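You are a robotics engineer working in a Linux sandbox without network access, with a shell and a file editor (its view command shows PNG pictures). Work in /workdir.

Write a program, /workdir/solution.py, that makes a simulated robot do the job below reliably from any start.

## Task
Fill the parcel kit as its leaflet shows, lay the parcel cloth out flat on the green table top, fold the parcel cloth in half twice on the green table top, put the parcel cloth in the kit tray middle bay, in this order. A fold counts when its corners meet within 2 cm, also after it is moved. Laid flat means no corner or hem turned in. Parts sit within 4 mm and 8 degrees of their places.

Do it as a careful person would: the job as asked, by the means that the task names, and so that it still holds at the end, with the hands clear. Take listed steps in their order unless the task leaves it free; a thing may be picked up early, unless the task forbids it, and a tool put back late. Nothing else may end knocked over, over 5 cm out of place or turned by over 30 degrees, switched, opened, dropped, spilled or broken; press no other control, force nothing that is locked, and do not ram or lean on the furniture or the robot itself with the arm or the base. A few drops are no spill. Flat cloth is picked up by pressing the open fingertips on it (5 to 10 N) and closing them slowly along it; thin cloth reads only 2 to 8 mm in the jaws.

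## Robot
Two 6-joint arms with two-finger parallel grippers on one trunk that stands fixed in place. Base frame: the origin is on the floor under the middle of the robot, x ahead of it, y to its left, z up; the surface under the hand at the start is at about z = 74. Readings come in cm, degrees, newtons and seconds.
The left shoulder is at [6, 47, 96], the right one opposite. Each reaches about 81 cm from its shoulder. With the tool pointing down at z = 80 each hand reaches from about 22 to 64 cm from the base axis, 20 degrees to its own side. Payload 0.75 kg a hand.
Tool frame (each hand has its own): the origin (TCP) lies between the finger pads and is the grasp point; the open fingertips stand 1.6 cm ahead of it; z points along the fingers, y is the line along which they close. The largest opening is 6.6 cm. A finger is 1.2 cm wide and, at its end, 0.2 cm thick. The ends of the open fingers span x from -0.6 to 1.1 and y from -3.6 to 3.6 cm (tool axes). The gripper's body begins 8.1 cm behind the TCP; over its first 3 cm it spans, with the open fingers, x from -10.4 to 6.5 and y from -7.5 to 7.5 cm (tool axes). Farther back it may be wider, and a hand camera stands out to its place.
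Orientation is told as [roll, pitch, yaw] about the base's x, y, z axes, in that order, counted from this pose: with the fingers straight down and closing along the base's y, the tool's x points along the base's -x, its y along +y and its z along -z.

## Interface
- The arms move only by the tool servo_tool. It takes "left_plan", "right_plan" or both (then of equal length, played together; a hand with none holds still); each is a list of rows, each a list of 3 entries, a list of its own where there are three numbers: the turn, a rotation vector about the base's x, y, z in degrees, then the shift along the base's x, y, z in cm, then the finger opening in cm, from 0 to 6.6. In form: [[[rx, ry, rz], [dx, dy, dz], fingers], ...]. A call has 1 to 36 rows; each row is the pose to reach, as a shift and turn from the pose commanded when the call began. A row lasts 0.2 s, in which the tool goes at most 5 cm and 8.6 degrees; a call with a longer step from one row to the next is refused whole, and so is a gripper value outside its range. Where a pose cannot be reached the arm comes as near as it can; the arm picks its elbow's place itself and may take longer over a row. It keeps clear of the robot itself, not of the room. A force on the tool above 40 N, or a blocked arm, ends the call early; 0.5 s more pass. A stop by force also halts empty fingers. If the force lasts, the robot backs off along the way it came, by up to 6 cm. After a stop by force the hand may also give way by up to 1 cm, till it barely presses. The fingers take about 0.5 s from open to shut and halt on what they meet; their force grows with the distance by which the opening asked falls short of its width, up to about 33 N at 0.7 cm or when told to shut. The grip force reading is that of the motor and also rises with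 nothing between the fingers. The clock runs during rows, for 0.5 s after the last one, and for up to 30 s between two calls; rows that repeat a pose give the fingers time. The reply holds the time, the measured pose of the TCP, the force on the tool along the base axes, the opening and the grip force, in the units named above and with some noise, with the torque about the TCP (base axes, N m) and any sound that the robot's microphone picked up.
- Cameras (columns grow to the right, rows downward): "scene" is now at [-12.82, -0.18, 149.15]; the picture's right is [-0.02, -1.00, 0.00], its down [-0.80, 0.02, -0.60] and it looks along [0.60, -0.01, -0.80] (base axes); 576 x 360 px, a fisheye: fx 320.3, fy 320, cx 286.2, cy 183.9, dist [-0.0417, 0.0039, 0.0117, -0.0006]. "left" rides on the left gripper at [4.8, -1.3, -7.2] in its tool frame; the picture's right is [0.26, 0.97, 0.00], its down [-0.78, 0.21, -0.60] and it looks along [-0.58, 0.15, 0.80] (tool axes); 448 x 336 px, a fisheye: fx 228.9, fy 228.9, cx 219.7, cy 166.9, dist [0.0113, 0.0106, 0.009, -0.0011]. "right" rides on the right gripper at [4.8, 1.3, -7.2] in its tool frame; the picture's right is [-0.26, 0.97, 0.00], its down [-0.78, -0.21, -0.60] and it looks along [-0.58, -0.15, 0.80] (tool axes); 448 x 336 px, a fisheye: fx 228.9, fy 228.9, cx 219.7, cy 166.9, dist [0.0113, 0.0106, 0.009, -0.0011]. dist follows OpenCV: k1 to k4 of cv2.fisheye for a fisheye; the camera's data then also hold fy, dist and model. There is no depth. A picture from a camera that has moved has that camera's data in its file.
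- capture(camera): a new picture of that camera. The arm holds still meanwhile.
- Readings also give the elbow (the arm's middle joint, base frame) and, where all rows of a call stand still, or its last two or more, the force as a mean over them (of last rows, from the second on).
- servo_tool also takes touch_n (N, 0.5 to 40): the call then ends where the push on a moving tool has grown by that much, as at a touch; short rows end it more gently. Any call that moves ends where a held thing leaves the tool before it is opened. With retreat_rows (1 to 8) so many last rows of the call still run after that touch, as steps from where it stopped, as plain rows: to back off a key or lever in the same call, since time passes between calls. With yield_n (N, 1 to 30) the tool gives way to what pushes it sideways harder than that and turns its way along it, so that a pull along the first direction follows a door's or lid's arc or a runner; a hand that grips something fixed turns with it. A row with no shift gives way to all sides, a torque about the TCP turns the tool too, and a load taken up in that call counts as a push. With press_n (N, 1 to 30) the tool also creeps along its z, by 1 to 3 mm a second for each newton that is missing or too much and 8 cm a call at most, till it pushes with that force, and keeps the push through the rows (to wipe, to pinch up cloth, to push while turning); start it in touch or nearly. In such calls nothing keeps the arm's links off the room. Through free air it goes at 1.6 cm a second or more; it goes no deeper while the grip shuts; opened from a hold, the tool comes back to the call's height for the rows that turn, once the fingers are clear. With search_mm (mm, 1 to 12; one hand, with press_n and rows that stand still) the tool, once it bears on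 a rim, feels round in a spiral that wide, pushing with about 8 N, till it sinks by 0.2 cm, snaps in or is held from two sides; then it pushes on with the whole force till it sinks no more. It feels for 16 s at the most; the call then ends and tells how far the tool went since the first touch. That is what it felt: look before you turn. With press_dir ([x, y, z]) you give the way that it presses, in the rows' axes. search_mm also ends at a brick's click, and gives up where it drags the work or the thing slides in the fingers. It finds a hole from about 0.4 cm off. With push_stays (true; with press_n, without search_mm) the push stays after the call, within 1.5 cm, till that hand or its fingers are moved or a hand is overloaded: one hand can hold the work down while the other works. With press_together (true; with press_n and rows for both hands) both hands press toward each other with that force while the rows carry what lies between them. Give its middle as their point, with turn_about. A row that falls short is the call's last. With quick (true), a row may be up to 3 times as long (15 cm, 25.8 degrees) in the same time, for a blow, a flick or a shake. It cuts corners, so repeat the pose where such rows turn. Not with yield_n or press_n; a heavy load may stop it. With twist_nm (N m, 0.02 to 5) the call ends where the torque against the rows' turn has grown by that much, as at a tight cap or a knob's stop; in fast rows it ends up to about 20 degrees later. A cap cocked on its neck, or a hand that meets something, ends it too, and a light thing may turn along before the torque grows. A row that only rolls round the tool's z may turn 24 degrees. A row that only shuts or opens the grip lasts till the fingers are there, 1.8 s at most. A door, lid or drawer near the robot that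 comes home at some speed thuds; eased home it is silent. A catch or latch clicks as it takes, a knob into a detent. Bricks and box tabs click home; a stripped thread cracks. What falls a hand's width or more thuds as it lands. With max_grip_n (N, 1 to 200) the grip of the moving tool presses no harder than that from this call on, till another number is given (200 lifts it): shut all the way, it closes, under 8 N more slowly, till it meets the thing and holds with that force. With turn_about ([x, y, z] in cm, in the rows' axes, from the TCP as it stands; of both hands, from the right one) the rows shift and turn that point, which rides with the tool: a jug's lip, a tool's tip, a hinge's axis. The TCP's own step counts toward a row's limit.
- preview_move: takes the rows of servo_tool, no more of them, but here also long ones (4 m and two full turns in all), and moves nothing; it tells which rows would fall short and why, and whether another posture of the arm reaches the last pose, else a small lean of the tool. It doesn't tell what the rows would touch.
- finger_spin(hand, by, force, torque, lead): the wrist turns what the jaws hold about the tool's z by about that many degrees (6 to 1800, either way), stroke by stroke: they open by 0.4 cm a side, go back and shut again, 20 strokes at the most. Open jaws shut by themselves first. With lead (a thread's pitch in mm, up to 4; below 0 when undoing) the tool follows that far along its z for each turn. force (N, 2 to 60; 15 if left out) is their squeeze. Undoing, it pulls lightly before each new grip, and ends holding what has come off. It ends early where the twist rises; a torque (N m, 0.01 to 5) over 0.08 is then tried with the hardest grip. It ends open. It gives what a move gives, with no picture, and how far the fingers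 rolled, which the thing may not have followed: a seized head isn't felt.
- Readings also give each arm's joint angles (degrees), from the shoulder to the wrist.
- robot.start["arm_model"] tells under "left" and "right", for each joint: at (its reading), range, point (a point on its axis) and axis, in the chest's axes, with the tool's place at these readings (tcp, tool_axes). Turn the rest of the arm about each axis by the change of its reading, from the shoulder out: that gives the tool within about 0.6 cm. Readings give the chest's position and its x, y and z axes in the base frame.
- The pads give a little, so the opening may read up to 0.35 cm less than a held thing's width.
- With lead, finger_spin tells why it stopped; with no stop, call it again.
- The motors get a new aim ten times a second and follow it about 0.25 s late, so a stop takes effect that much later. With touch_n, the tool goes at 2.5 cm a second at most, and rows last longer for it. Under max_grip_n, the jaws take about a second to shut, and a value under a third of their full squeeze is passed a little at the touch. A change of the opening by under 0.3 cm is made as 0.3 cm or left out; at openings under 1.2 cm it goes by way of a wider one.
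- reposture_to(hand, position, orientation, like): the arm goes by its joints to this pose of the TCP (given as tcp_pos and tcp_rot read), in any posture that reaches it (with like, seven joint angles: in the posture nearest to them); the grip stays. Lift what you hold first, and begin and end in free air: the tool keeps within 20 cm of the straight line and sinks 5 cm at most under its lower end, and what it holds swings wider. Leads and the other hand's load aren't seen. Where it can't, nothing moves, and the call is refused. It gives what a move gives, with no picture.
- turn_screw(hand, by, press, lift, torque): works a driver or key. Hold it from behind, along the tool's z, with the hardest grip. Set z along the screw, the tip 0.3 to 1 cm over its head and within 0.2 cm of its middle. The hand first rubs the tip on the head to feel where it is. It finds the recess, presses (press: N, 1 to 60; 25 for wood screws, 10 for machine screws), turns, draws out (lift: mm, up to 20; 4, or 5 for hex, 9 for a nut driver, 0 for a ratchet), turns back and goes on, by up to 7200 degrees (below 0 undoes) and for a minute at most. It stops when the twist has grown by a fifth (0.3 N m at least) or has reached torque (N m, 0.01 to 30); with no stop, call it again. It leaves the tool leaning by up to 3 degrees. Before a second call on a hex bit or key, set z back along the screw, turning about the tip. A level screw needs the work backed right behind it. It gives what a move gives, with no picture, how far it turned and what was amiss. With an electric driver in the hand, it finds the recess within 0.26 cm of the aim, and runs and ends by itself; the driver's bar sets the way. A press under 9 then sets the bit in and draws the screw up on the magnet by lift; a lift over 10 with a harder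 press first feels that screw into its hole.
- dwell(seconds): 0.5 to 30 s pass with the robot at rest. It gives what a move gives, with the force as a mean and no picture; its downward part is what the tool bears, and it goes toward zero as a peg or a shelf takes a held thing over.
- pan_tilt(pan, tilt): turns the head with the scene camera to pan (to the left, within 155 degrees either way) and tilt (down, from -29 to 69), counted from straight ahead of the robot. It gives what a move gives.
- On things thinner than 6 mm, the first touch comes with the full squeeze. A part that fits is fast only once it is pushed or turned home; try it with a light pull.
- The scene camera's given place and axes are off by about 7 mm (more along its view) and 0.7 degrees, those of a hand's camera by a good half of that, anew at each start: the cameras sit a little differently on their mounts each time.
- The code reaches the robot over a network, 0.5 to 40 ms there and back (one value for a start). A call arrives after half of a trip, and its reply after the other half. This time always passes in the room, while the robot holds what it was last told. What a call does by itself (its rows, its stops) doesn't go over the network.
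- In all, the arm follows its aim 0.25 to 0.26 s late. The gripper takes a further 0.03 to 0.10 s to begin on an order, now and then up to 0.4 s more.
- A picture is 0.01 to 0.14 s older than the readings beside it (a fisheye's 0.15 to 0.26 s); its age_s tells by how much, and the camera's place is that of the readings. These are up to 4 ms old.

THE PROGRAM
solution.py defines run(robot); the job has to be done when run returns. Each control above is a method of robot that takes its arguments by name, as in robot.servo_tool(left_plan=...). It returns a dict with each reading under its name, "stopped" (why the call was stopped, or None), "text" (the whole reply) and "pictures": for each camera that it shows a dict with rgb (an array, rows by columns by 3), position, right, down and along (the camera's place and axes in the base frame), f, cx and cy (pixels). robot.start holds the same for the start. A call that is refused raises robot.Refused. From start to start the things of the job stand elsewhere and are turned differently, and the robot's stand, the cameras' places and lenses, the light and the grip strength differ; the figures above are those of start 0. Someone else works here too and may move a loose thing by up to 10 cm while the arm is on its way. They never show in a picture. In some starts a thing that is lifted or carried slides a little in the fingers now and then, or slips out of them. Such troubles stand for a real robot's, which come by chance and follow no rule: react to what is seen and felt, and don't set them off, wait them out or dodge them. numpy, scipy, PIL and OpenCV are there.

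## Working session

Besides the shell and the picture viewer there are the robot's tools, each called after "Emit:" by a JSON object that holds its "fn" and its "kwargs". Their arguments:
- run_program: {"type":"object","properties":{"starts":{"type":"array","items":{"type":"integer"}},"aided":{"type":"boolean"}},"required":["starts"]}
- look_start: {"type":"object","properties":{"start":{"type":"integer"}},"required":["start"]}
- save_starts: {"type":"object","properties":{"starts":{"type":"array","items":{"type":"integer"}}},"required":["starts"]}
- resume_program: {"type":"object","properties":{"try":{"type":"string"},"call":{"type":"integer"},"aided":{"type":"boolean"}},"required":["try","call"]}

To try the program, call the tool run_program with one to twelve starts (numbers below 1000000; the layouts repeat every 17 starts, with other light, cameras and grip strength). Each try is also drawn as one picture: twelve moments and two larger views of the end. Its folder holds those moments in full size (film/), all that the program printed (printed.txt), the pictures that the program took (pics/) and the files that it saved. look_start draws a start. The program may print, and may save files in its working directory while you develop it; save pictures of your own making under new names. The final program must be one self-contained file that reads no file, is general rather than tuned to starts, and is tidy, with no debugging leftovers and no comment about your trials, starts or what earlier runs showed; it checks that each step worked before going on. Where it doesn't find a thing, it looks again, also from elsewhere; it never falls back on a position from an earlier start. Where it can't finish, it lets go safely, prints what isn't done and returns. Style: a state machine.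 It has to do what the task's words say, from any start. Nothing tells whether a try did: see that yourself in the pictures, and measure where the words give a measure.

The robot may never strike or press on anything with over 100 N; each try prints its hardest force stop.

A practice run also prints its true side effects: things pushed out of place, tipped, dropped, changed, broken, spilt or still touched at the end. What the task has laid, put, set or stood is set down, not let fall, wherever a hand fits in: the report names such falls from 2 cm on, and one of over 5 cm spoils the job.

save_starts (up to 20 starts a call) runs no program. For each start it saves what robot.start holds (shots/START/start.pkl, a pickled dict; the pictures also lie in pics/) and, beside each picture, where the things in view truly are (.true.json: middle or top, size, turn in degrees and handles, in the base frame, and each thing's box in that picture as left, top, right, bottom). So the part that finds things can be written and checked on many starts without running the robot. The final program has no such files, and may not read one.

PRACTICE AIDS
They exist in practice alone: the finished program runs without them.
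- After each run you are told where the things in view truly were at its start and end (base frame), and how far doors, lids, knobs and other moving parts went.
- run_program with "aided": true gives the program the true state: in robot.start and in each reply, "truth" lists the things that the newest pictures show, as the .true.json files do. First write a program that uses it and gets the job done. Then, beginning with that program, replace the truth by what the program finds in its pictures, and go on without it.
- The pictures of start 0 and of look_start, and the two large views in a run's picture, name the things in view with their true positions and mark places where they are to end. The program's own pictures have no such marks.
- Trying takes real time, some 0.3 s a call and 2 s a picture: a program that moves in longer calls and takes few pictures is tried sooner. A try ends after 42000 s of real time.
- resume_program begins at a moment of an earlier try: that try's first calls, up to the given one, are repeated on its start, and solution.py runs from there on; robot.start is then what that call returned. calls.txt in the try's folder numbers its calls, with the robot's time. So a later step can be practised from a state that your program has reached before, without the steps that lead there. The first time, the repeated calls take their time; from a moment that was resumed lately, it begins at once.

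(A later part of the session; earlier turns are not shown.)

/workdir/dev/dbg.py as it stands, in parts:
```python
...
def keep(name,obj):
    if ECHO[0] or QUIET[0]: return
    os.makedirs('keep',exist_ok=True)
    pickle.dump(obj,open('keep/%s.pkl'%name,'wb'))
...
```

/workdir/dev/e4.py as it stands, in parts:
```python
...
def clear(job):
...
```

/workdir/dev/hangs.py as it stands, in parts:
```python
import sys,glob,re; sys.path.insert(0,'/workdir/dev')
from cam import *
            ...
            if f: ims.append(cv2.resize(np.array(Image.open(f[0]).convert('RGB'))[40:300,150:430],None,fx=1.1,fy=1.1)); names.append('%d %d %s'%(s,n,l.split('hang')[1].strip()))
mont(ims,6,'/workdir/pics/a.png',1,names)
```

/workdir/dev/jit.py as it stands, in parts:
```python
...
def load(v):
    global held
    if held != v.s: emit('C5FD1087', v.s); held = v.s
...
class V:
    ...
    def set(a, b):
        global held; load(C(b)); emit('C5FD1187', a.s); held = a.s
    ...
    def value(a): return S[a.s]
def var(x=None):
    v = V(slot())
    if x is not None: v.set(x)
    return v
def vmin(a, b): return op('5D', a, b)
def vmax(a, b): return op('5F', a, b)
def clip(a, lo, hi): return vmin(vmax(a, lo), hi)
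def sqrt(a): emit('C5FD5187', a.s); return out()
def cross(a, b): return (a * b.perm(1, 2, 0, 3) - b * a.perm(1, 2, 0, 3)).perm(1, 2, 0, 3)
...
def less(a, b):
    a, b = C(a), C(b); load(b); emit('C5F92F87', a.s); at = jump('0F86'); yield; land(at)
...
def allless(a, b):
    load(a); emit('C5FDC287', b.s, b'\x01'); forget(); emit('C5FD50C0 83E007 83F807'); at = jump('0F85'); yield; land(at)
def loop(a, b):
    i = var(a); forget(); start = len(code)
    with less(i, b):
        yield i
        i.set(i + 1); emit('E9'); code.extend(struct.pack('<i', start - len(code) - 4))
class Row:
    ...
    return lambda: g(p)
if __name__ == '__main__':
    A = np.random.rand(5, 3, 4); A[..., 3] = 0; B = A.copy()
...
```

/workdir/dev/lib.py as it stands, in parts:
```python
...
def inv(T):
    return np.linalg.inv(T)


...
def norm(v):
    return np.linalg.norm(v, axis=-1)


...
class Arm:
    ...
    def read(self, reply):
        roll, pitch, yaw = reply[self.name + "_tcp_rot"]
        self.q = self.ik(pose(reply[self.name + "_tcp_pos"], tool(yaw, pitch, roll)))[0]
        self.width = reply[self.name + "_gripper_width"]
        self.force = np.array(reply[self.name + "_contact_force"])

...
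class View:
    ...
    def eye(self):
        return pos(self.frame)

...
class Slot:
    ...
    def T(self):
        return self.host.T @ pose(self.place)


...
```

```bash
cd /workdir && cat > dev/sim.py <<'E'
"""Offline cloth model (dev only). Table at z=0, cm, vertex mass 1."""
import sys, numpy as np, cv2; sys.path.insert(0, '/workdir/dev')
from jit import *
import jit
from scipy.spatial.transform import Rotation as Ro, Slerp
X, Y, Z = np.eye(3); G = 981.; DT = 2e-4; SUB = 15; NAR = 4; TICK = DT * SUB * NAR
def unit(v): return v / np.linalg.norm(v)
def rz(a): return Ro.from_rotvec(np.radians(a) * Z).as_matrix()
def rv(v): return Ro.from_rotvec(np.radians(v)).as_matrix()
def tool(closing, pitch=0, heel=0):
    "fingers down, closing along this heading; pitch leans the fingers' direction toward closing-90; heel lowers the +closing finger"
    return rz(closing - 90) @ rv(-pitch * Y) @ rv(-heel * X) @ np.diag([-1., 1, -1])
class Hand:
    def __init__(h, p): h.p = np.array(p, float); h.R = tool(90); h.w = 4.; h.dz = 0; h.dw = 0; h.F = np.zeros(3); h.grip = 0; h.roll = 0
    @property
    def tip(h): return h.p + h.dz * Z
    def verts(h):
        w = h.w + h.dw; out = []
        for s in (1, -1):
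            out += [(x, s * (w / 2 + t), 0) for x, t in ((-.7, 0), (.7, 0), (.7, .2), (-.7, .2))]
            out += [(x, s * (w / 2 + t), -6.6) for x, t in ((-2.8, 0), (3., 0), (3., 2.4), (-2.8, 2.4))]
        return h.tip + np.array(out) @ (h.R @ rv(h.roll * X)).T
BOX = [(0, 1, 2), (0, 2, 3)] + [t for k in range(4) for t in ((k, (k + 1) % 4, 4 + (k + 1) % 4), (k, 4 + (k + 1) % 4, 4 + k))]
class Sim:
    def __init__(s, nx=15, ny=21, leg=1.4, shear=.3, mut=.45, muc=.8, muf=1.4, gap=.36, alt=False):
        s.nx, s.ny = nx, ny; n = s.n = nx * ny; s.NEWTON = 1.5e5
        s.rest = np.array([(x, y, 0) for x in np.linspace(-14.5, 14.5, nx) for y in np.linspace(-20.3, 20.3, ny)])
        I = np.arange(n).reshape(nx, ny); s.I = I; s.corners = [I[0, -1], I[-1, -1], I[-1, 0], I[0, 0]]; T = []
        for i in range(nx - 1):
            for j in range(ny - 1):
                a, b, c, d = I[i, j], I[i + 1, j], I[i + 1, j + 1], I[i, j + 1]
                T += [(a, b, d), (b, c, d)] if alt and (i + j) % 2 else [(a, b, c), (a, c, d)]
        s.nt = len(T); T += [tuple(n + 8 * f + np.array(t)) for f in range(4) for t in BOX]; s.T = T = np.array(T)
        opp = {}
        for t in T:
            for k in range(3): opp.setdefault(tuple(sorted((t[k], t[k - 1]))), []).append(t[k - 2])
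        E = np.array(sorted(opp)); ne = (E[:, 0] < n).sum(); N = n + 32
        def rec(*cols): return np.ascontiguousarray(np.repeat(np.stack(cols, 1).astype(float)[..., None], 4, -1))
        d = s.rest[E[:ne, 0]] - s.rest[E[:ne, 1]]; diag = np.abs(d[:, 0] * d[:, 1]) > .1
        ED = rec(E[:ne, 0], E[:ne, 1], np.linalg.norm(d, axis=1), np.where(diag, 3e6 * shear, 3e6))
        area = 29 * 40.6 / (nx - 1) / (ny - 1); B = leg ** 3 * G / area; H = []
        for (a, b), o in opp.items():
            if a < n and len(o) == 2:
                p = s.rest[[a, b, *o]]; cot = lambda u, v: u @ v / np.linalg.norm(np.cross(u, v))
                c01, c02, c03, c04 = cot(p[1] - p[0], p[2] - p[0]), cot(p[1] - p[0], p[3] - p[0]), cot(p[0] - p[1], p[2] - p[1]), cot(p[0] - p[1], p[3] - p[1])
                H.append([a, b, *o, *(np.array([c03 + c04, c01 + c02, -c01 - c03, -c02 - c04]) * np.sqrt(B / area))])
        HI = rec(*np.array(H).T)
        P = s.P = np.zeros((N, 6, 4)); P[:n, 4] = 0; P[n:, 4] = 1     # x, v, f, table spring, kinematic, force sum
        EE = rec(E[:, 0], E[:, 1]); TT = rec(*T.T); bE = np.zeros((len(E), 2, 4)); bT = np.zeros((len(T), 2, 4))
        CV = np.zeros((30000, 5, 4)); CE = np.zeros((60000, 5, 4)); K = np.zeros((30000, 13, 4))
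        s.SP = SP = np.zeros((N * len(T) + len(E) ** 2, 1, 4)); ncv, nce, nk, now = var(), var(), var(), var(); s.counts = ncv, nce, nk
        M = .8; W = (1, 1, 1, 0)
        def vt(r):
            p, a, b, c = (Row(P, r[k])[0] for k in range(4)); u, v, q = b - a, c - a, p - a
            uu, uv, vv, qu, qv = u @ u, u @ v, v @ v, q @ u, q @ v; inv = 1 / (uu * vv - uv * uv + 1e-9)
            l, m = (vv * qu - uv * qv) * inv, (uu * qv - uv * qu) * inv
            return l, m, q - u * l - v * m, vmin(vmin(l, m), 1 - l - m)
        def ee(r):
            a, b, c, d = (Row(P, r[k])[0] for k in range(4)); u, v, q = b - a, d - c, a - c
            uu, uv, vv, qu, qv = u @ u, u @ v, v @ v, q @ u, q @ v
            l = clip((uv * qv - vv * qu) / (uu * vv - uv * uv + 1e-7), 0, 1); m = clip((uv * l + qv) / vv, 0, 1); l = clip((uv * m - qu) / uu, 0, 1)
            return l, m, q + u * l - v * m
        @compiled
        def broad():
            for A, bb, k in ((EE, bE, 2), (TT, bT, 3)):
                for i in loop(0, len(A)):
                    r = Row(A, i); ps = [Row(P, r[j])[0] for j in range(k)]; b = Row(bb, i)
                    b[0] = vmin(vmin(ps[0], ps[1]), ps[-1]) - (gap + M) / 2 * (1 if k == 2 else 2); b[1] = vmax(vmax(ps[0], ps[1]), ps[-1]) + (gap + M) / 2 * (1 if k == 2 else 2)
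            ncv.set(0); nce.set(0)
            for i in loop(0, N):
                p = Row(P, i)[0]; lim = var(len(T))
                with less(n - .5, i): lim.set(s.nt)
                for j in loop(0, lim):
                    b = Row(bT, j)
                    with allless(b[0], p), allless(p, b[1]):
                        t = Row(TT, j); c = Row(CV, ncv); c[0] = i; c[1] = t[0]; c[2] = t[1]; c[3] = t[2]; c[4] = i * len(T) + j
                        z = (t[0] - i) * (t[1] - i) * (t[2] - i)
                        with less(.5, z * z):
                            l, m, d, ins = vt(c)
                            with less(-.5, ins), less(d @ d, (gap + M) ** 2), less(ncv, len(CV) - 1): ncv.set(ncv + 1)
            for i in loop(0, int(ne)):
                a = Row(bE, i); lo, hi = a[0], a[1]; e = Row(EE, i); e0, e1 = e[0], e[1]
                for j in loop(i + 1, len(E)):
                    b = Row(bE, j)
                    with allless(b[0], hi), allless(lo, b[1]):
                        t = Row(EE, j); t0, t1 = t[0], t[1]; z = (t0 - e0) * (t0 - e1) * (t1 - e0) * (t1 - e1)
                        with less(.5, z * z):
                            c = Row(CE, nce); c[0] = e0; c[1] = e1; c[2] = t0; c[3] = t1; c[4] = i * len(E) + j + N * len(T)
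                            d = ee(c)[2]
                            with less(d @ d, (gap + M) ** 2), less(nce, len(CE) - 1): nce.set(nce + 1)
        def add(c, ws, d, share):
            dist = sqrt(d @ d + 1e-12); kin = vmax(Row(P, c[0])[4], Row(P, c[3])[4]); reach = gap + kin * (.17 - gap)
            with less(dist, reach + .12), less(nk, len(K) - 1):
                k = Row(K, nk); nk.set(nk + 1)
                for j in range(4): k[j] = c[j]; k[4 + j] = ws[j]
                k[8] = d / dist; k[9] = reach; k[10] = muc + kin * (muf - muc); k[11] = c[4]; k[12] = (1.6e6 + kin * 1.6e6) * share
                sp = Row(SP, c[4]); old = sp[0]
                with less(old[3], now - 1.5): sp[0] = 0
                sp[0] = sp[0] * W + now * (0, 0, 0, 1)
        @compiled
        def advance():
            for _ in loop(0, NAR):
                nk.set(0); now.set(now + 1)
                for i in loop(0, ncv):
                    c = Row(CV, i); l, m, d, ins = vt(c)
                    with less(0, ins): add(c, (1, l + m - 1, -l, -m), d, 1)
                for i in loop(0, nce):
                    c = Row(CE, i); l, m, d = ee(c)
                    add(c, (1 - l, l, m - 1, -m), d, clip(l * (1 - l) * 50, .3, 1) * clip(m * (1 - m) * 50, .3, 1))
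                for _ in loop(0, SUB):
                    for i in loop(0, int(ne)):
                        e = Row(ED, i); a, b = Row(P, e[0]), Row(P, e[1]); d = b[0] - a[0]; L = sqrt(d @ d); d = d * (1 / L)
                        f = d * ((L - e[2] + ((b[1] - a[1]) @ d) * 2e-4) * e[3]); a[2] = a[2] + f; b[2] = b[2] - f
                    for i in loop(0, len(HI)):
                        h = Row(HI, i); ps = [Row(P, h[j]) for j in range(4)]; ws = [h[4 + j] for j in range(4)]
                        ts = [(p[0] + p[1] * .02) * w for p, w in zip(ps, ws)]; t = (ts[0] + ts[1]) + (ts[2] + ts[3])
                        for p, w in zip(ps, ws): p[2] = p[2] - t * w
                    for i in loop(0, nk):
                        k = Row(K, i); ps = [Row(P, k[j]) for j in range(4)]; ws = [k[4 + j] for j in range(4)]; nn = k[8]
                        ts = [p[0] * w for p, w in zip(ps, ws)]; pen = k[9] - ((ts[0] + ts[1]) + (ts[2] + ts[3])) @ nn
                        with less(0, pen):
                            ts = [p[1] * w for p, w in zip(ps, ws)]; v = (ts[0] + ts[1]) + (ts[2] + ts[3]); vn = v @ nn
                            fn = vmax(pen - vn * 2e-4, 0); sp = Row(SP, k[11]); old = sp[0]; u = old * W + v * DT; u = u - nn * (u @ nn)
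                            ft = u + (v - nn * vn) * 1e-4; r = vmin(k[10] * fn / sqrt(ft @ ft + 1e-18), 1); sp[0] = u * r + old * (0, 0, 0, 1)
                            f = (nn * fn - ft * r) * k[12]
                            for p, w in zip(ps, ws): p[2] = p[2] + f * w
                    for i in loop(0, n):
                        p = Row(P, i); x, v = p[0], p[1]; f = var(p[2] + (0, 0, -G, 0) - v * 2.); pen = .12 - x[2]
                        with less(0, pen):
                            fn = vmax(pen - v[2] * 2e-4, 0); u = (p[3] + v * DT) * (1, 1, 0, 0); r = vmin(mut * fn / sqrt(u @ u + 1e-18), 1); u = u * r; p[3] = u
                            f.set(f + (fn * (0, 0, 1, 0) - u) * 5e6)
                        v = v + f * DT; v = v * vmin(150 / sqrt(v @ v + 1e-9), 1); p[1] = v; p[0] = x + v * DT; p[2] = 0
                    for i in loop(n, N):
                        p = Row(P, i); p[0] = p[0] + p[1] * DT; p[5] = p[5] + p[2]; p[2] = 0
        s.broad, s.advance = broad, advance; s.flat()
    @property
    def x(s): return s.P[:s.n, 0, :3]
    @property
    def c(s): return s.x[s.corners].copy()
    def flat(s, centre=(0, 0), yaw=0): s.put(s.rest @ rz(yaw).T + (*centre, .12))
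    def put(s, x):
        s.P[:, :4] = 0; s.x[:] = x; s.hands = [Hand((0, 60, 30)), Hand((0, -60, 30))]; s.L, s.R = s.hands; s.place(); s.film = []
    def place(s): s.P[s.n:, 0, :3] = np.vstack([h.verts() for h in s.hands])
    def tick(s):
        n = s.n; s.P[n:, 1, :3] = (np.vstack([h.verts() for h in s.hands]) - s.P[n:, 0, :3]) / TICK
        s.P[n:, 5] = 0; s.broad(); s.advance()
        for k, h in enumerate(s.hands):
            q = s.P[n + 16 * k:n + 16 * k + 16]; f = q[:, 5, :3] / (SUB * NAR); f[:, 2] += np.maximum(-q[:, 0, 2], 0) * 3e6
            h.F = f.sum(0) / s.NEWTON; y = h.R[:, 1]; h.grip = (f[:8].sum(0) - f[8:].sum(0)) @ y / 2 / s.NEWTON
            h.dz += np.clip((h.F[2] - h.dz * 12) / 220, -.06, .1); h.dw = max(0, h.dw + np.clip((h.grip - min(h.dw * 14, 9)) / 200, -.06, .15))
            h.roll += np.clip((np.cross(q[:, 0, :3] - h.tip, f).sum(0) @ h.R[:, 0] / s.NEWTON - h.roll * 12) / 40, -.3, .3)
    def wait(s, t):
        for _ in range(int(t / TICK)): s.tick()
    def jump(s, h, p, R=None, w=None):
        h.p = np.array(p, float); h.R = h.R if R is None else R; h.w = h.w if w is None else w; h.dz = h.dw = h.roll = 0; s.place()
    def move(s, goals, v=14., vw=7.):
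        "goals: hand -> (p, R, w), any of them None"
        st = {h: (h.p.copy(), h.R.copy(), h.w) for h in goals}
        g = {h: [a if b is None else b for a, b in zip(st[h], (*goals[h], None, None))] for h in goals}
        rot = {h: Ro.from_matrix(g[h][1] @ st[h][1].T).as_rotvec() for h in goals}
        t = max(max(np.linalg.norm(g[h][0] - st[h][0]) / v, np.linalg.norm(rot[h]) / 1.6, abs(g[h][2] - st[h][2]) / vw) for h in goals)
        m = max(int(t / TICK), 1)
        for u in np.arange(1, m + 1) / m:
            for h in goals: h.p = st[h][0] + u * (g[h][0] - st[h][0]); h.R = Ro.from_rotvec(u * rot[h]).as_matrix() @ st[h][1]; h.w = st[h][2] + u * (g[h][2] - st[h][2])
            s.tick()
    def gaps(s):
        c = s.c; d = lambda a, b: np.linalg.norm(c[a] - c[b]).round(1)
        return dict(d01=d(0, 1), d32=d(3, 2), d03=d(0, 3), d12=d(1, 2), d02=d(0, 2), d13=d(1, 3))
    def snap(s, name=''): s.film.append((name, s.P[:, 0, :3].copy()))
    def draw(s, x, name, centre, az, el, span, size):
        d = -np.array([np.cos(np.radians(el)) * np.cos(np.radians(az)), np.cos(np.radians(el)) * np.sin(np.radians(az)), np.sin(np.radians(el))])
        r = unit(np.cross(d, Z)); u = np.cross(d, r); w, h = size; k = w / span; q = (x - centre) @ np.array([r, u, d]).T * (k, k, 1) + (w / 2, h / 2, 0)
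        im = np.zeros((h, w, 3), np.uint8); im[:] = (60, 110, 70); zb = np.full((h, w), 1e9); light = unit(np.array([-.4, .5, 1]) - .6 * d)
        for i, t in enumerate(s.T):
            a = q[t]; lo, hi = np.maximum(a[:, :2].min(0).astype(int), 0), np.minimum(a[:, :2].max(0).astype(int) + 1, (w, h))
            if (hi <= lo).any() or abs(np.linalg.det(np.c_[a[:, :2], np.ones(3)])) < 1e-3: continue
            gx, gy = np.meshgrid(np.arange(lo[0], hi[0]), np.arange(lo[1], hi[1])); b = np.stack([gx, gy, np.ones_like(gx)], -1) @ np.linalg.inv(np.c_[a[:, :2], np.ones(3)])
            z = b @ a[:, 2]; Zb = zb[lo[1]:hi[1], lo[0]:hi[0]]; m = (b.min(-1) >= 0) & (z < Zb); nrm = unit(np.cross(x[t[1]] - x[t[0]], x[t[2]] - x[t[0]]))
            sh = .4 + .6 * abs(nrm @ light); I = im[lo[1]:hi[1], lo[0]:hi[0]]
            if i >= s.nt: m &= (gx + gy) % 2 == 0; I[m] = 90 * sh; continue
            I[m] = np.array((245, 230, 200) if nrm @ d < 0 else (170, 200, 250)) * sh; Zb[m] = z[m]
            edge = np.abs(b @ s.rest[t][:, :2]); I[m & ((edge[..., 0] > 14.35) | (edge[..., 1] > 20.15))] = (200, 30, 30)
        for j, c in enumerate(s.corners): cv2.putText(im, str(j), tuple(q[c, :2].astype(int)), 0, .4, (0, 0, 0), 1)
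        cv2.putText(im, name, (3, 12), 0, .4, (255, 255, 0), 1); return im
    def show(s, centre=(0, 0, 3), az=215, el=30, span=55, size=(400, 260), cols=4, film=None, path='/workdir/pics/a.png'):
        ims = [s.draw(x, name, np.array(centre), az, el, span, size) for name, x in film or s.film]; ims += [ims[0] * 0] * (-len(ims) % cols)
        cv2.imwrite(path, np.vstack([np.hstack(ims[i:i + cols]) for i in range(0, len(ims), cols)])[..., ::-1])
    def folded(s, x, axis, at, r=.6, lift=0):
        "folds the part with coordinate > at over (rough start state)"
        x = x.copy(); u = x[:, axis] - at + np.pi * r / 2; h = x[:, 2] - .12; a = np.clip(u / r, 0, np.pi); m = u > 0
        x[m, axis] = (at - np.pi * r / 2 + (r - h) * np.sin(a) - np.maximum(u - np.pi * r, 0))[m]; x[m, 2] = (.12 + r - (r - h) * np.cos(a))[m]; return x
if __name__ == '__main__':
    import time
    s = Sim(); t = time.time(); s.put(s.folded(s.x, 0, 0)); s.wait(1); print(time.time() - t, s.x[:, 2].max(), s.c.round(2), [v.value[0] for v in s.counts])
    t = time.time(); s.put(s.folded(s.x, 1, 0, 2.2)); s.wait(1); print(time.time() - t, s.x[:, 2].max(), s.c.round(2), [v.value[0] for v in s.counts], np.abs(s.P[:s.n, 1]).max())
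E
python3 dev/sim.py
```

```text
1.9651343822479248 0.8381001472375514 [[-15.11  20.26   0.12]
 [-14.95  20.33   0.48]
 [-15.1  -20.25   0.48]
 [-15.04 -20.34   0.12]] [np.float64(1560.0), np.float64(4465.0), np.float64(4025.0)]
1.695300579071045 3.9987422553106717 [[-17.31 -18.27   0.12]
 [-12.63 -22.28   0.84]
 [-14.53 -21.45   0.48]
 [-15.58 -20.54   0.12]] [np.float64(3163.0), np.float64(8647.0), np.float64(2031.0)] 0.6505596295996975
```

```bash
cd /workdir && cat > dev/prim.py <<'E'
from sim import *
def hd(v): return np.degrees(np.arctan2(v[1], v[0]))
def vec(a): return np.array([np.cos(np.radians(a)), np.sin(np.radians(a)), 0])
def press(s, goals, F=8, z=.3):
    "goals: hand -> (xy point, R or None); goes down until pressing with F"
    s.move({h: (np.r_[p[:2], min(h.p[2], z + 1.2)], R) for h, (p, R) in goals.items()})
    s.move({h: (np.r_[p[:2], z - F / 12], R) for h, (p, R) in goals.items()}, 5); s.wait(.1)
def pinch(s, goals, F=8, z=.3, up=2.):
    "goals: hand -> (point, R, opening, draw)"
    for h, (p, R, w, d) in goals.items(): s.jump(h, np.r_[p[:2], 3.5], R, w)
    press(s, {h: g[:2] for h, g in goals.items()}, F, z)
    s.move({h: (h.p + g[3], None, -.7) for h, g in goals.items()}); s.wait(.15)
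    s.move({h: (np.r_[h.p[:2], up],) for h in goals}, 8)
def through(s, ways, v=14, name=None):
    "ways: hand -> list of (p, R)"
    for k, st in enumerate(zip(*ways.values())):
        s.move(dict(zip(ways, st)), v)
        if name: s.snap(f'{name}{k}')
def rise(s, hs, z=7): s.move({h: (np.r_[h.p[:2], z],) for h in hs}, 18)
def away(s):
    for h, y in zip(s.hands, (60, -60)): s.jump(h, (0, y, 30))
def width(h): return round(h.w + h.dw, 2)
E
cat > dev/s1.py <<'E'
from prim import *
kw = eval(sys.argv[1]); s = Sim(**kw); s.flat((34, 10)); c = s.c; L, R = s.hands
ears = {L: (c[1], unit(-X - Y)), R: (c[2], unit(-X + Y))}
pinch(s, {h: (t + w * (1.13 + 2.2), tool(hd(w)), 4.4, 2.2 * w) for h, (t, w) in ears.items()}); s.snap('pinched'); print(width(L), width(R), s.c.round(1).tolist())
ends = {L: (np.array([27.5, 30.3, 0]), unit(X - Y)), R: (np.array([27.5, -10.3, 0]), unit(X + Y))}
ways = {}
for h, (t, w) in ends.items():
    e = t + w * 5.53; free = 14.5 - 3.9; spin = 90 if h is L else -90; spin = -spin
    ways[h] = [(np.r_[h.p[:2], 6] - 3 * X, rz(spin * .25) @ h.R)] + [(e + a * X + b * Z, rz(spin * .5) @ h.R) for a, b in ((free + .3, free + 4), (free + .3, free + .7), (5.5, 6.5))] + [(e + 2.3 * Z, rz(spin) @ h.R), (e + .8 * Z, rz(spin) @ h.R)]
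through(s, ways, name='c')
s.move({h: (None, None, 2.2) for h in ends}); s.wait(.3); s.snap('opened'); print(s.c.round(1).tolist())
s.move({h: (h.p - 5.2 * w,) for h, (t, w) in ends.items()}, 5); s.snap('brushed'); rise(s, ends); s.wait(.3); s.snap('up'); print(s.gaps(), s.x[:, 2].max(), s.c.round(1).tolist())
s.show((36, 10, 3), 180, 45, 52, (400, 240), film=s.film[:1] + s.film[3:], path=sys.argv[2])
E
time (python3 dev/s1.py "dict(leg=1.4)" pics/b.png & python3 dev/s1.py "dict(leg=2.2)" pics/c.png; wait); python3 -c "
import cv2,numpy as np
cv2.imwrite('pics/a.png',np.vstack([cv2.imread('pics/b.png'),cv2.imread('pics/c.png')]))"
```

```text
-0.67 0.17 [[19.3, 30.7, 0.1], [48.3, 30.5, 0.1], [44.6, -6.4, 0.6], [18.9, -9.9, 0.1]]
[[20.4, 22.7, 0.1], [45.0, 25.6, 0.5], [33.0, -4.7, 0.8], [25.2, -17.7, 0.1]]
{'d01': np.float64(22.0), 'd32': np.float64(14.9), 'd03': np.float64(40.6), 'd12': np.float64(34.2), 'd02': np.float64(31.8), 'd13': np.float64(47.1)} 8.19060010465349 [[19.2, 20.2, 0.1], [41.1, 22.1, 0.2], [29.3, -9.5, 5.7], [20.8, -20.4, 0.1]]
-0.66 0.06 [[19.3, 31.2, 0.1], [48.3, 30.7, 0.1], [44.7, -6.5, 0.6], [18.7, -9.5, 0.1]]
[[20.3, 23.2, 0.1], [46.3, 26.7, 2.7], [33.1, -4.6, 0.8], [24.8, -17.2, 0.1]]
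{'d01': np.float64(18.1), 'd32': np.float64(14.5), 'd03': np.float64(40.6), 'd12': np.float64(34.4), 'd02': np.float64(32.3), 'd13': np.float64(46.4)} 8.137717173550048 [[20.0, 21.2, 0.1], [37.9, 23.7, 0.4], [29.2, -9.2, 5.9], [20.6, -19.4, 0.1]]
real	0m6.427s
user	0m12.131s
sys	0m0.226s
```

```bash
cd /workdir && sed -i 's/h.dw = max(0, h.dw + /h.dw = max(0, -h.w, h.dw + /; s/        w = h.w + h.dw; out = \[\]/        w = max(h.w + h.dw, 0); out = []/; s/d = lambda a, b: np.linalg.norm(c\[a\] - c\[b\]).round(1)/d = lambda a, b: round(float(np.linalg.norm(c[a] - c[b])), 1)/' dev/sim.py && cat > dev/s2.py <<'E'
from prim import *
s = Sim(leg=1.6); s.flat((34, 10)); c = s.c; L, R = s.hands; w = unit(-X - Y); t = c[1]
s.jump(L, t + w * 3.33 + 3 * Z, tool(hd(w)), 4.4); press(s, {L: (L.p, None)}); print(L.F, L.dz, L.roll); s.snap()
for k in range(7):
    s.move({L: (L.p + w * 2.2 / 7, None, L.w - 5.1 / 7)}); s.snap(str(width(L))); print(L.F.round(1), round(L.tip[2], 2), round(L.roll, 2), round(L.grip, 1), s.c[1].round(1), s.x[:, 2].max().round(1))
s.show(t + 3 * w, -45, 15, 14, (400, 240))
E
python3 dev/s2.py
```

```text
[-2.74591603e-03  3.45812342e-03  7.17257237e+00] 0.593003577080976 0.04983947423580085
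[2.  2.  7.2] 0.23 0.07 4.0 [48.3 30.1  0.1] 0.1
[1.4 1.5 7.2] 0.23 0.05 4.5 [48.3 30.1  0.1] 0.1
[0.1 0.1 6.8] 0.22 0.02 4.5 [48.4 30.2  0.1] 0.1
[0.6 0.7 7.2] 0.22 0.01 5.1 [48.4 30.2  0.1] 0.1
[0.7 0.7 6.7] 0.21 0.04 4.6 [48.4 30.2  0.1] 0.5
[0.6 0.7 6.3] 0.2 0.03 4.4 [48.4 30.2  0.1] 0.5
[2.7 2.8 6.7] 0.19 0.02 0.9 [48.3 30.1  0.1] 0.6
```

```bash
cd /workdir && python3 - <<'E'
t=open('dev/sim.py').read()
t=t.replace("pen = .12 - x[2]","pen = p[5] - x[2]").replace("s.P[:, :4] = 0; s.x[:] = x;","s.P[:, :4] = 0; s.x[:] = x; s.P[:s.n, 5] = .12 + np.random.uniform(0, .07, (s.n, 1));")
open('dev/sim.py','w').write(t)
E
time (python3 dev/s1.py "dict(leg=1.4)" pics/b.png & python3 dev/s1.py "dict(leg=2.2)" pics/c.png; wait); python3 -c "
import cv2,numpy as np
cv2.imwrite('pics/a.png',np.vstack([cv2.imread('pics/b.png'),cv2.imread('pics/c.png')]))"
```

```text
0.0 0.27 [[19.1, 30.7, 0.1], [48.1, 30.5, 0.1], [45.1, -6.9, 0.6], [18.9, -9.9, 0.2]]
[[20.6, 23.8, 0.1], [45.4, 25.6, 0.6], [33.3, -4.5, 1.0], [23.5, -16.8, 0.2]]
{'d01': 23.1, 'd32': 14.2, 'd03': 40.7, 'd12': 35.2, 'd02': 32.5, 'd13': 47.6} 8.241228855396226 [[19.8, 21.8, 0.1], [42.9, 22.9, 0.7], [28.9, -9.0, 5.4], [20.1, -18.8, 0.2]]
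0.0 0.01 [[19.3, 30.3, 0.2], [48.3, 30.3, 0.2], [45.0, -6.7, 0.5], [19.3, -10.3, 0.2]]
[[20.3, 22.7, 0.2], [45.8, 26.3, 2.6], [32.5, -5.8, 1.0], [24.7, -17.8, 0.2]]
{'d01': 15.2, 'd32': 12.1, 'd03': 40.6, 'd12': 35.7, 'd02': 32.7, 'd13': 45.7} 8.3356279544761 [[19.5, 21.0, 0.2], [34.3, 24.4, 0.3], [27.6, -10.2, 5.4], [22.0, -19.5, 0.2]]
real	0m6.194s
user	0m12.099s
sys	0m0.144s
```

```bash
cd /workdir && cat > dev/s2.py <<'E'
from prim import *
kw = eval(sys.argv[1]); s = Sim(**kw); L, R = s.hands; out=[]
for ang in (0, 45, 90):
  for rep in range(2):
    s.flat((34, 10)); c = s.c; L, R = s.hands
    ears = {L: (c[1] + .8 * (-X - Y), vec(180 + ang)), R: (c[2] + .8 * (-X + Y), vec(180 - ang))}
    pinch(s, {h: (t + w * 2.2, tool(hd(w)), 4.4, 2.2 * w) for h, (t, w) in ears.items()}, up=4); out.append((ang, float(width(L)), float(width(R)), s.c[1:3, 2].round(1).tolist()))
print(kw, out)
E
time (for kw in "dict(leg=1.4,shear=.02)" "dict(leg=1.4,shear=.3,muf=2.5)" "dict(leg=1.4,shear=.003)"; do python3 dev/s2.py $kw; done & for kw in "dict(leg=1.4,nx=21,ny=29)" ; do python3 dev/s2.py $kw; done; wait)
```

```text
{'leg': 1.4, 'shear': 0.02} [(0, 0.22, 0.0, [7.0, 4.4]), (0, 0.0, 0.23, [0.2, 2.1]), (45, 0.0, 0.0, [0.1, 0.1]), (45, 0.0, 0.13, [0.2, 2.8]), (90, 0.0, 0.0, [0.1, 0.1]), (90, 0.0, 0.0, [0.2, 0.1])]
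{'leg': 1.4, 'shear': 0.3, 'muf': 2.5} [(0, 0.25, 0.0, [1.6, 0.2]), (0, 0.0, 0.0, [0.2, 0.2]), (45, 0.0, 0.25, [0.1, 2.5]), (45, 0.0, 0.29, [0.1, 2.5]), (90, 0.0, 0.2, [0.1, 3.1]), (90, 0.27, 0.0, [1.7, 0.2])]
{'leg': 1.4, 'nx': 21, 'ny': 29} [(0, 0.39, 0.39, [2.5, 2.3]), (0, 0.34, 0.29, [2.3, 2.4]), (45, 0.0, 0.67, [0.2, 3.7]), (45, 0.82, 0.49, [3.1, 2.6]), (90, 0.38, 0.41, [2.5, 2.4]), (90, 0.37, 0.41, [2.5, 2.4])]
{'leg': 1.4, 'shear': 0.003} [(0, 0.0, 0.24, [0.1, 1.9]), (0, 0.0, 0.22, [0.2, 4.0]), (45, 0.0, 0.0, [0.1, 0.2]), (45, 0.0, 0.23, [0.1, 3.0]), (90, 0.24, 0.0, [1.7, 2.1]), (90, 0.0, 0.0, [0.1, 3.2])]
real	0m28.054s
user	0m52.108s
sys	0m0.333s
```

```bash
cd /workdir && time (python3 dev/s1.py "dict(leg=1.2,nx=19,ny=26,shear=.05,muf=2)" pics/b.png & python3 dev/s1.py "dict(leg=1.9,nx=19,ny=26,shear=.05,muf=2)" pics/c.png; wait); python3 -c "
import cv2,numpy as np
cv2.imwrite('pics/a.png',np.vstack([cv2.imread('pics/b.png'),cv2.imread('pics/c.png')]))"
```

```text
0.01 0.43 [[19.6, 30.3, 0.2], [44.0, 28.0, 3.5], [45.0, -6.8, 0.9], [19.5, -10.4, 0.2]]
[[26.0, 31.2, 0.2], [34.5, 25.0, 2.2], [33.1, -4.7, 0.9], [25.9, -9.3, 0.2]]
{'d01': 13.9, 'd32': 1.8, 'd03': 40.6, 'd12': 34.3, 'd02': 38.8, 'd13': 36.1} 9.167723292638641 [[20.9, 33.9, 0.2], [31.2, 28.9, 8.1], [27.4, -4.3, 0.5], [27.5, -6.1, 0.2]]
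0.14 0.61 [[20.0, 30.3, 0.1], [46.7, 25.7, 1.0], [44.9, -6.6, 0.9], [19.7, -10.4, 0.2]]
[[25.4, 28.4, 0.1], [32.3, 24.5, 2.6], [32.7, -4.8, 0.8], [27.5, -11.3, 0.2]]
{'d01': 11.4, 'd32': 3.2, 'd03': 40.6, 'd12': 35.6, 'd02': 38.8, 'd13': 37.9} 8.70200753462945 [[21.9, 31.5, 0.1], [28.7, 28.2, 8.6], [29.3, -6.6, 0.9], [27.1, -8.7, 0.2]]
real	0m12.672s
user	0m24.123s
sys	0m0.236s
```

View /workdir/pics/a.png

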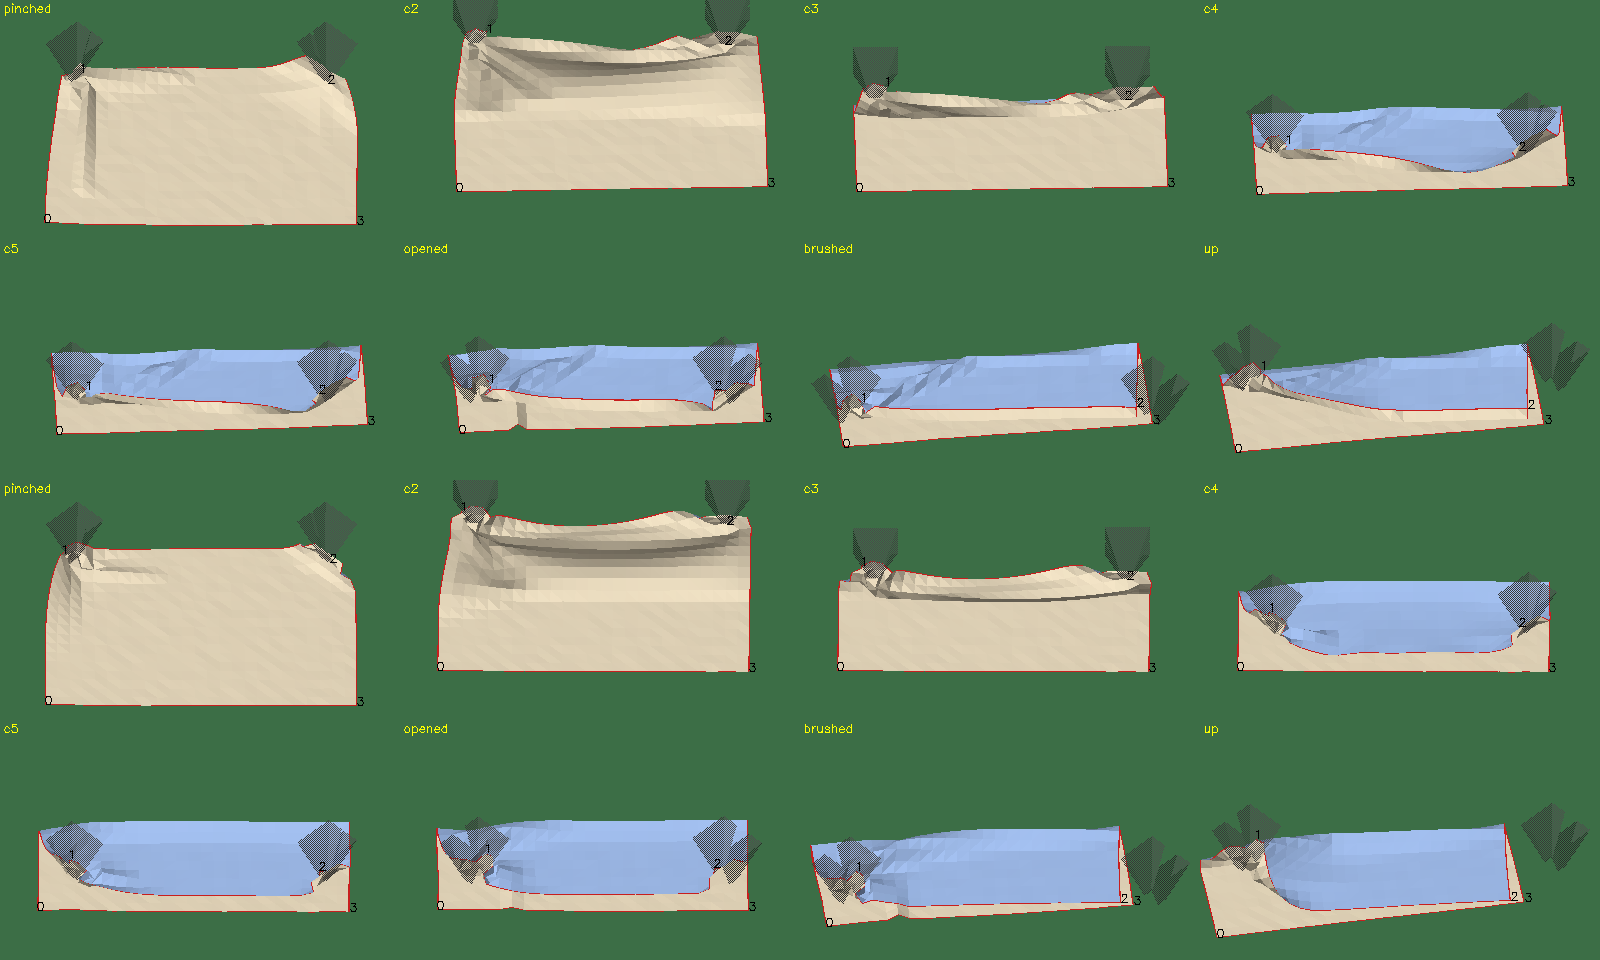

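```bash
cd /workdir && python3 - <<'E'
t=open('dev/sim.py').read()
t=t.replace("G = 981.","G = 650.").replace("len(E) ** 2, 1, 4))","len(E) ** 2, 2, 4))").replace("min(h.dw * 14, 9)","min(h.dw * 14, 6.5)")
t=t.replace("""                sp[0] = sp[0] * W + now * (0, 0, 0, 1)
""","""                with less(now - 1.5, old[3]), less(sp[1] @ k[8], -.3), less(dist, .3): k[8] = -k[8]
                sp[0] = sp[0] * W + now * (0, 0, 0, 1); sp[1] = k[8]
""")
t=t.replace("with less(dist, reach + .12), less(nk","with less(dist, reach + .14), less(nk").replace("(.17 - gap)","(.2 - gap)")
t=t.replace("(1.6e6 + kin * 1.6e6)","(2e6 + kin * 2.5e6)").replace("nx=15, ny=21, leg=1.4, shear=.3, mut=.45, muc=.8, muf=1.4","nx=19, ny=26, leg=1.3, shear=.05, mut=.45, muc=.8, muf=1.6")
open('dev/sim.py','w').write(t)
E
time (for kw in "dict()" "dict(shear=.5)" ; do python3 dev/s2.py $kw; done & for kw in "dict(nx=21,ny=29)" "dict(alt=True)" ; do python3 dev/s2.py $kw; done; wait); free -m | head -2
```

```text
{} [(0, 0.59, 0.64, [2.3, 2.2]), (0, 0.6, 0.65, [2.3, 2.2]), (45, 0.61, 0.69, [3.6, 2.7]), (45, 0.95, 0.68, [3.0, 2.8]), (90, 0.62, 0.61, [2.3, 2.2]), (90, 0.58, 0.61, [2.2, 2.2])]
{'nx': 21, 'ny': 29} [(0, 0.63, 0.88, [2.4, 4.2]), (0, 0.63, 0.62, [2.6, 2.4]), (45, 0.79, 0.91, [3.1, 3.4]), (45, 0.81, 0.72, [3.1, 2.8]), (90, 0.68, 0.61, [2.4, 2.4]), (90, 0.7, 0.65, [2.5, 2.4])]
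{'shear': 0.5} [(0, 0.62, 0.63, [2.3, 3.4]), (0, 0.63, 0.63, [2.3, 2.3]), (45, 2.04, 0.9, [2.0, 2.7]), (45, 2.07, 0.3, [1.9, 2.3]), (90, 0.63, 0.64, [2.3, 2.3]), (90, 0.64, 0.57, [2.2, 2.2])]
{'alt': True} [(0, 0.45, 0.57, [2.4, 2.2]), (0, 0.67, 0.62, [2.5, 2.2]), (45, 0.68, 0.74, [2.6, 2.7]), (45, 0.41, 0.69, [4.7, 2.8]), (90, 0.61, 0.61, [2.6, 2.6]), (90, 0.65, 0.61, [2.3, 2.7])]
               total        used        free      shared  buff/cache   available
Mem:            3984         390        3508          13         343        3594
real	0m44.498s
user	1m20.392s
sys	0m0.384s
```

```bash
cd /workdir && cat > dev/strat.py <<'E'
from prim import *
import itertools, multiprocessing as mp, time
rng = np.random.default_rng()
def N(sd): return np.r_[rng.normal(0, sd, 2), 0]
class Ear:
    def __init__(e, tip, along, across, angle, margins):
        e.tip, e.along, e.across = tip * (1, 1, 0), along, across; e.start = e.tip + margins[0] * along + margins[1] * across
        e.way = np.cos(np.radians(angle)) * along + np.sin(np.radians(angle)) * across
    def at(e, d): return e.start + d * e.way
def T(way, lean=np.zeros(3), heel=0): return rv(lean) @ tool(hd(way), 0, heel + rng.normal(0, .5))
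def ears(s, tips, along, P):
    across = unit((tips[0] - tips[1]) * (1, 1, 0)); along = np.cross(across, Z) * np.sign(np.cross(across, Z) @ along)
    return {h: Ear(t, along, a, ang, m) for h, t, a, ang, m in zip(s.hands, tips, (-across, across), P['ang'], P['m']) if ang is not None}
def wipe(s, es, depth=4.3, heel=1.5, F=6, z=.7, w=6.6):
    for h, e in es.items(): s.jump(h, e.at(depth) + 4.5 * Z, T(e.way, heel=heel), 0.05)
    press(s, {h: (h.p, None) for h in es}, F, z); s.move({h: (h.p - w / 2 * e.way, None, w) for h, e in es.items()}, vw=6); rise(s, es, 5); s.wait(.1); away(s)
def start(s, layers, short=False):
    "cloth with its length along x; gives the corner ids (held end left/right, tail left/right) or -1 for a crease end"
    if layers == 1:
        s.flat((0, 0), 0 if not short else 90)
    else:
        s.flat(); ax = int(short); s.put(s.folded(s.x, ax, rng.normal(0, .1)) @ rz(90 - 90 * ax).T); s.wait(.35)
def quad(s):
    "left/right tips of the +x end and of the -x end (outline)"
    x = s.x[s.x[:, 2] < 1.5]; f = lambda d: x[(x @ d).argmax()] * (1, 1, 0)
    return np.array([f(X + Y), f(X - Y)]), np.array([f(-X + Y), f(-X - Y)])
def finish(s, es, P, layers, log):
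    log.append(score(s, layers))
    for k, wp in enumerate(P.get('wipes', ())):
        wipe(s, {h: Ear(e.tip + N(.2), e.along, e.across, wp[0], wp[1]) for h, e in es.items()}, *wp[2:], z=.35 * 2 * layers); s.snap('wipe%d' % k); log.append(score(s, layers))
    return log
def score(s, layers):
    c = s.c[:, :2]; D = np.linalg.norm(c[:, None] - c, axis=-1)
    if layers == 2: return round(float(D.max()), 1)
    return round(float(min(max(D[0, 1], D[2, 3]), max(D[0, 3], D[1, 2]))), 1)
def take(s, P, layers):
    start(s, layers, P.get('short', False)); tips, tail = quad(s); es = ears(s, tips + [N(.2), N(.2)], -X, P); w = P['w']; Ln = (tips - tail)[:, 0].mean()
    pinch(s, {h: (e.at(w / 2), T(e.way, P.get('pitch', (0, 0))[0] * Y), w, w / 2 * e.way) for h, e in es.items()}, 8, .35 * layers); s.snap('pinched ' + str([float(width(h)) for h in es]))
    return es, tips, tail, w, Ln
def seen_tail(s, side):
    x = s.x[(s.x[:, 2] < 1.0)]; f = lambda d: x[(x @ d).argmax()] * (1, 1, 0) + N(.2)
    return np.array([f(side * X + Y), f(side * X - Y)])
def U(s, P, layers):
    es, tips, tail, w, Ln = take(s, P, layers); p0 = {h: h.p * (1, 1, 0) for h in es}; hem = np.mean([(e.at(w) - e.tip) @ e.along for e in es.values()]); H = Ln - hem
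    dr = P.get('drag', 4.5); stops = [(-.35 * H, .5 * H), (-.6 * H, H + 3), (-.6 * H, H + .7 + P.get('up', 0)), (-.6 * H - dr - .22 * H - 1.3, .78 * H), (-.6 * H - dr - Ln / 2 - 1.5, H - Ln / 2 + .5)]
    for k, (a, b) in enumerate(stops):
        s.move({h: (p0[h] + a * X + b * Z,) for h in es}, 20 if k < 2 else 12)
        if k == 1: s.wait(.7); s.snap('hang')
    s.snap('tail'); ts = ears(s, seen_tail(s, 1), -X, P); land = {h: e.at(w) for h, e in ts.items()}; p1 = {h: h.p.copy() for h in es}
    for u in (.72, .48, .25): s.move({h: (land[h] + Z + (p1[h] - land[h] - Z) * (u - .1 * np.sin(np.pi * u) * X) + P.get('arc', 1.5) * Z * np.sin(np.pi * u),) for h in es}, 12)
    s.snap('over'); z = .35 * 2 * layers
    if P.get('rel', 'undo') == 'undo':
        s.move({h: (land[h] + (z + 1) * Z,) for h in es}, 10); press(s, {h: (land[h], None) for h in es}, 6, z); s.snap('landed')
        s.move({h: (h.p - w / 2 * e.way, None, w) for h, e in ts.items()}, vw=6)
    else:
        s.move({h: (land[h] + (z + P['rel'][0]) * Z,) for h in es}, 10); s.snap('landed'); g = P['rel'][1]
        s.move({h: (h.p - g / 2 * e.way, None, g) for h, e in ts.items()}, vw=6)
    s.snap('opened'); rise(s, es); s.wait(.2); away(s); s.snap('up'); return finish(s, ts, P, layers, [])
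def F(s, P, layers):
    es, tips, tail, w, Ln = take(s, P, layers); ts = ears(s, tail + [N(.2), N(.2)], X, P); z = .35 * 2 * layers; pa, pb = P.get('pitch', (0, 0))
    hem = np.mean([(e.at(w) - e.tip) @ e.along for e in es.values()]); r = Ln / 2 - hem; R0 = {h: rv(-pa * Y) @ h.R for h in es}; p0 = {h: h.p * (1, 1, 0) for h in es}
    land = {h: e.at(w) + P.get('back', 0) * X for h, e in ts.items()}; spin = {h: P.get('spin', 1) * ((hd(-ts[h].way) - hd(e.way) + 90) % 180 - 90) for h, e in es.items()}
    for h in es:
        if abs(P['ang'][s.hands.index(h)] - 45) < 1: spin[h] = P.get('spin', 1) * (-90 if h is s.L else 90)
    for u in (.2, .4, .6, .8, .92):
        a = np.pi * u; s.move({h: (p0[h] + (land[h] - p0[h]) * (1 - np.cos(a)) / 2 + (z + .5 + P.get('arc', .8) * r * np.sin(a)) * Z, rv((pa + u * (pb - pa)) * Y) @ rz(u * spin[h]) @ R0[h]) for h in es})
        if u == .6: s.snap('over')
    up, g = P.get('rel', (.3, 4)); s.move({h: (land[h] + (z + up) * Z, rv(pb * Y) @ rz(spin[h]) @ R0[h]) for h in es}, 8); s.snap('landed')
    s.move({h: (None, None, g) for h in es}); s.wait(.2); s.snap('opened'); s.move({h: (h.p + P.get('out', (0, 0, 6)),) for h in es}, 10); rise(s, es, 8); s.wait(.2); away(s); s.snap('up')
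    return finish(s, ts, P, layers, [])
MODELS = [dict(), dict(leg=1.7, nx=21, ny=29), dict(leg=1.1, nx=17, ny=24, shear=.02, muc=1.), dict(leg=1.5, alt=True, shear=.1, mut=.6)]
SIM = None
def job(a):
    global rng
    f, P, layers, seed = a; rng.bit_generator.state = np.random.default_rng(seed).bit_generator.state; np.random.seed(seed); s = SIM
    out = f(s, P, layers); return out, s.film, s.c
def bench(cases, models=(0, 1), reps=2, films=False):
    "cases: (f, P, layers)"
    def work(q, ms):
        global SIM
        for m in ms:
            SIM = Sim(**MODELS[m])
            for i, c in enumerate(cases):
                for r in range(reps): q.put((i, m, r, job((*c, 100 * m + r))))
            SIM = None; jit.keep.clear(); jit.top = 0; jit.consts.clear()
    q = mp.Queue(); ps = [mp.Process(target=work, args=(q, models[k::2])) for k in (0, 1)]; [p.start() for p in ps]; t = time.time()
    res = {}
    for _ in range(len(cases) * len(models) * reps): i, m, r, o = q.get(timeout=900); res[i, m, r] = o
    for i, c in enumerate(cases): print(i, c[0].__name__, c[2], c[1], '\n   ', ' | '.join(' '.join('>'.join(map(str, res[i, m, r][0])) for r in range(reps)) for m in models))
    print('%.0f s' % (time.time() - t)); import pickle; pickle.dump(res, open('/workdir/dev/bench.pkl', 'wb'))
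def view(keys, frames=slice(None), **kw):
    import pickle; res = pickle.load(open('/workdir/dev/bench.pkl', 'rb')); ims = []; sims = {}
    for key in keys:
        s = sims.get(key[1]) or Sim(**MODELS[key[1]]); sims[key[1]] = s; o, film, c = res[key]
        centre = kw.get('centre', c.mean(0)); size = kw.get('size', (320, 220)); fr = film[frames] if isinstance(frames, slice) else [film[k] for k in frames]
        ims.append(np.hstack([s.draw(x, f'{key} {n}', centre + kw.get('off', 0), kw.get('az', 215), kw.get('el', 35), kw.get('span', 30), size) for n, x in fr]))
    w = max(i.shape[1] for i in ims); cv2.imwrite('/workdir/pics/a.png', np.vstack([np.pad(i, ((0, 0), (0, w - i.shape[1]), (0, 0))) for i in ims])[..., ::-1])
E
cat > dev/s3.py <<'E'
from strat import *
m=((.8,.8),)*2; W=[(45,(.5,.5),4.8)]
bench([(U,dict(ang=(45,45),m=m,w=4.6,wipes=W),1),(U,dict(ang=(90,90),m=m,w=4.6,wipes=W),1),(U,dict(ang=(0,0),m=m,w=4.6,wipes=W),1),
 (F,dict(ang=(90,90),m=m,w=4.6,wipes=W),1),(F,dict(ang=(90,90),m=m,w=4.6,wipes=W,pitch=(15,-40),out=(-3,0,4)),1),(F,dict(ang=(45,45),m=m,w=4.6,wipes=[(45,(.5,.5),11)]+W,rel=(.3,2.2)),1)])
E
python3 dev/s3.py
```

```text
0 U 1 {'ang': (45, 45), 'm': ((0.8, 0.8), (0.8, 0.8)), 'w': 4.6, 'wipes': [(45, (0.5, 0.5), 4.8)]} 
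    1.6>0.3 14.9>14.8 | 0.5>0.4 4.7>4.1
1 U 1 {'ang': (90, 90), 'm': ((0.8, 0.8), (0.8, 0.8)), 'w': 4.6, 'wipes': [(45, (0.5, 0.5), 4.8)]} 
    5.0>4.1 4.5>2.5 | 3.1>1.6 2.8>0.5
2 U 1 {'ang': (0, 0), 'm': ((0.8, 0.8), (0.8, 0.8)), 'w': 4.6, 'wipes': [(45, (0.5, 0.5), 4.8)]} 
    4.3>5.0 4.6>5.5 | 4.4>7.2 6.6>6.3
3 F 1 {'ang': (90, 90), 'm': ((0.8, 0.8), (0.8, 0.8)), 'w': 4.6, 'wipes': [(45, (0.5, 0.5), 4.8)]} 
    2.6>2.8 4.8>4.4 | 6.5>6.3 5.6>6.1
4 F 1 {'ang': (90, 90), 'm': ((0.8, 0.8), (0.8, 0.8)), 'w': 4.6, 'wipes': [(45, (0.5, 0.5), 4.8)], 'pitch': (15, -40), 'out': (-3, 0, 4)} 
    5.7>5.8 7.4>7.2 | 4.3>4.4 3.9>4.0
5 F 1 {'ang': (45, 45), 'm': ((0.8, 0.8), (0.8, 0.8)), 'w': 4.6, 'wipes': [(45, (0.5, 0.5), 11), (45, (0.5, 0.5), 4.8)], 'rel': (0.3, 2.2)} 
    6.4>5.2>5.3 14.8>14.4>14.5 | 0.9>0.9>0.6 0.3>0.3>0.2
320 s
```

```bash
cd /workdir && python3 -c "
import sys; sys.path.insert(0,'dev')
from strat import *
view([(0,1,1),(1,0,0),(2,1,0),(3,1,0),(4,0,1)],slice(-5,None),span=46,az=-20,el=40,centre=np.array([0,0,2]),size=(320,200)) if 0 else None
import pickle; r=pickle.load(open('dev/bench.pkl','rb'))
print(r[0,0,1][1][0][0], r[5,0,1][1][0][0]); 
for k in [(0,1,1),(1,0,0),(2,1,0),(3,1,0),(4,0,1)]: print(k,r[k][2].round(1).tolist())
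view([(0,1,1),(1,0,0),(2,1,0)],[2,3,4,6],span=46,az=-30,el=35,size=(400,260),off=np.array([-5,0,2]))
"
```

```text
pinched [0.0, 0.68] pinched [0.0, 0.68]
(0, 1, 1) [[-8.8, 20.6, 0.2], [-9.1, 21.8, 0.7], [-7.8, -16.0, 1.0], [-8.2, -20.0, 0.2]]
(1, 0, 0) [[-9.7, 18.8, 0.2], [-10.0, 17.2, 0.5], [-11.6, -18.0, 0.5], [-9.7, -21.7, 0.2]]
(2, 1, 0) [[-5.8, 20.2, 0.2], [-12.9, 21.1, 0.5], [-12.0, -19.3, 0.5], [-8.9, -20.3, 0.2]]
(3, 1, 0) [[-15.2, 20.6, 0.2], [-20.7, 18.3, 0.2], [-21.0, -17.2, 0.1], [-15.3, -19.9, 0.2]]
(4, 0, 1) [[-14.0, 20.6, 0.2], [-20.0, 16.6, 0.1], [-16.0, -19.2, 0.6], [-14.9, -20.0, 0.1]]
```

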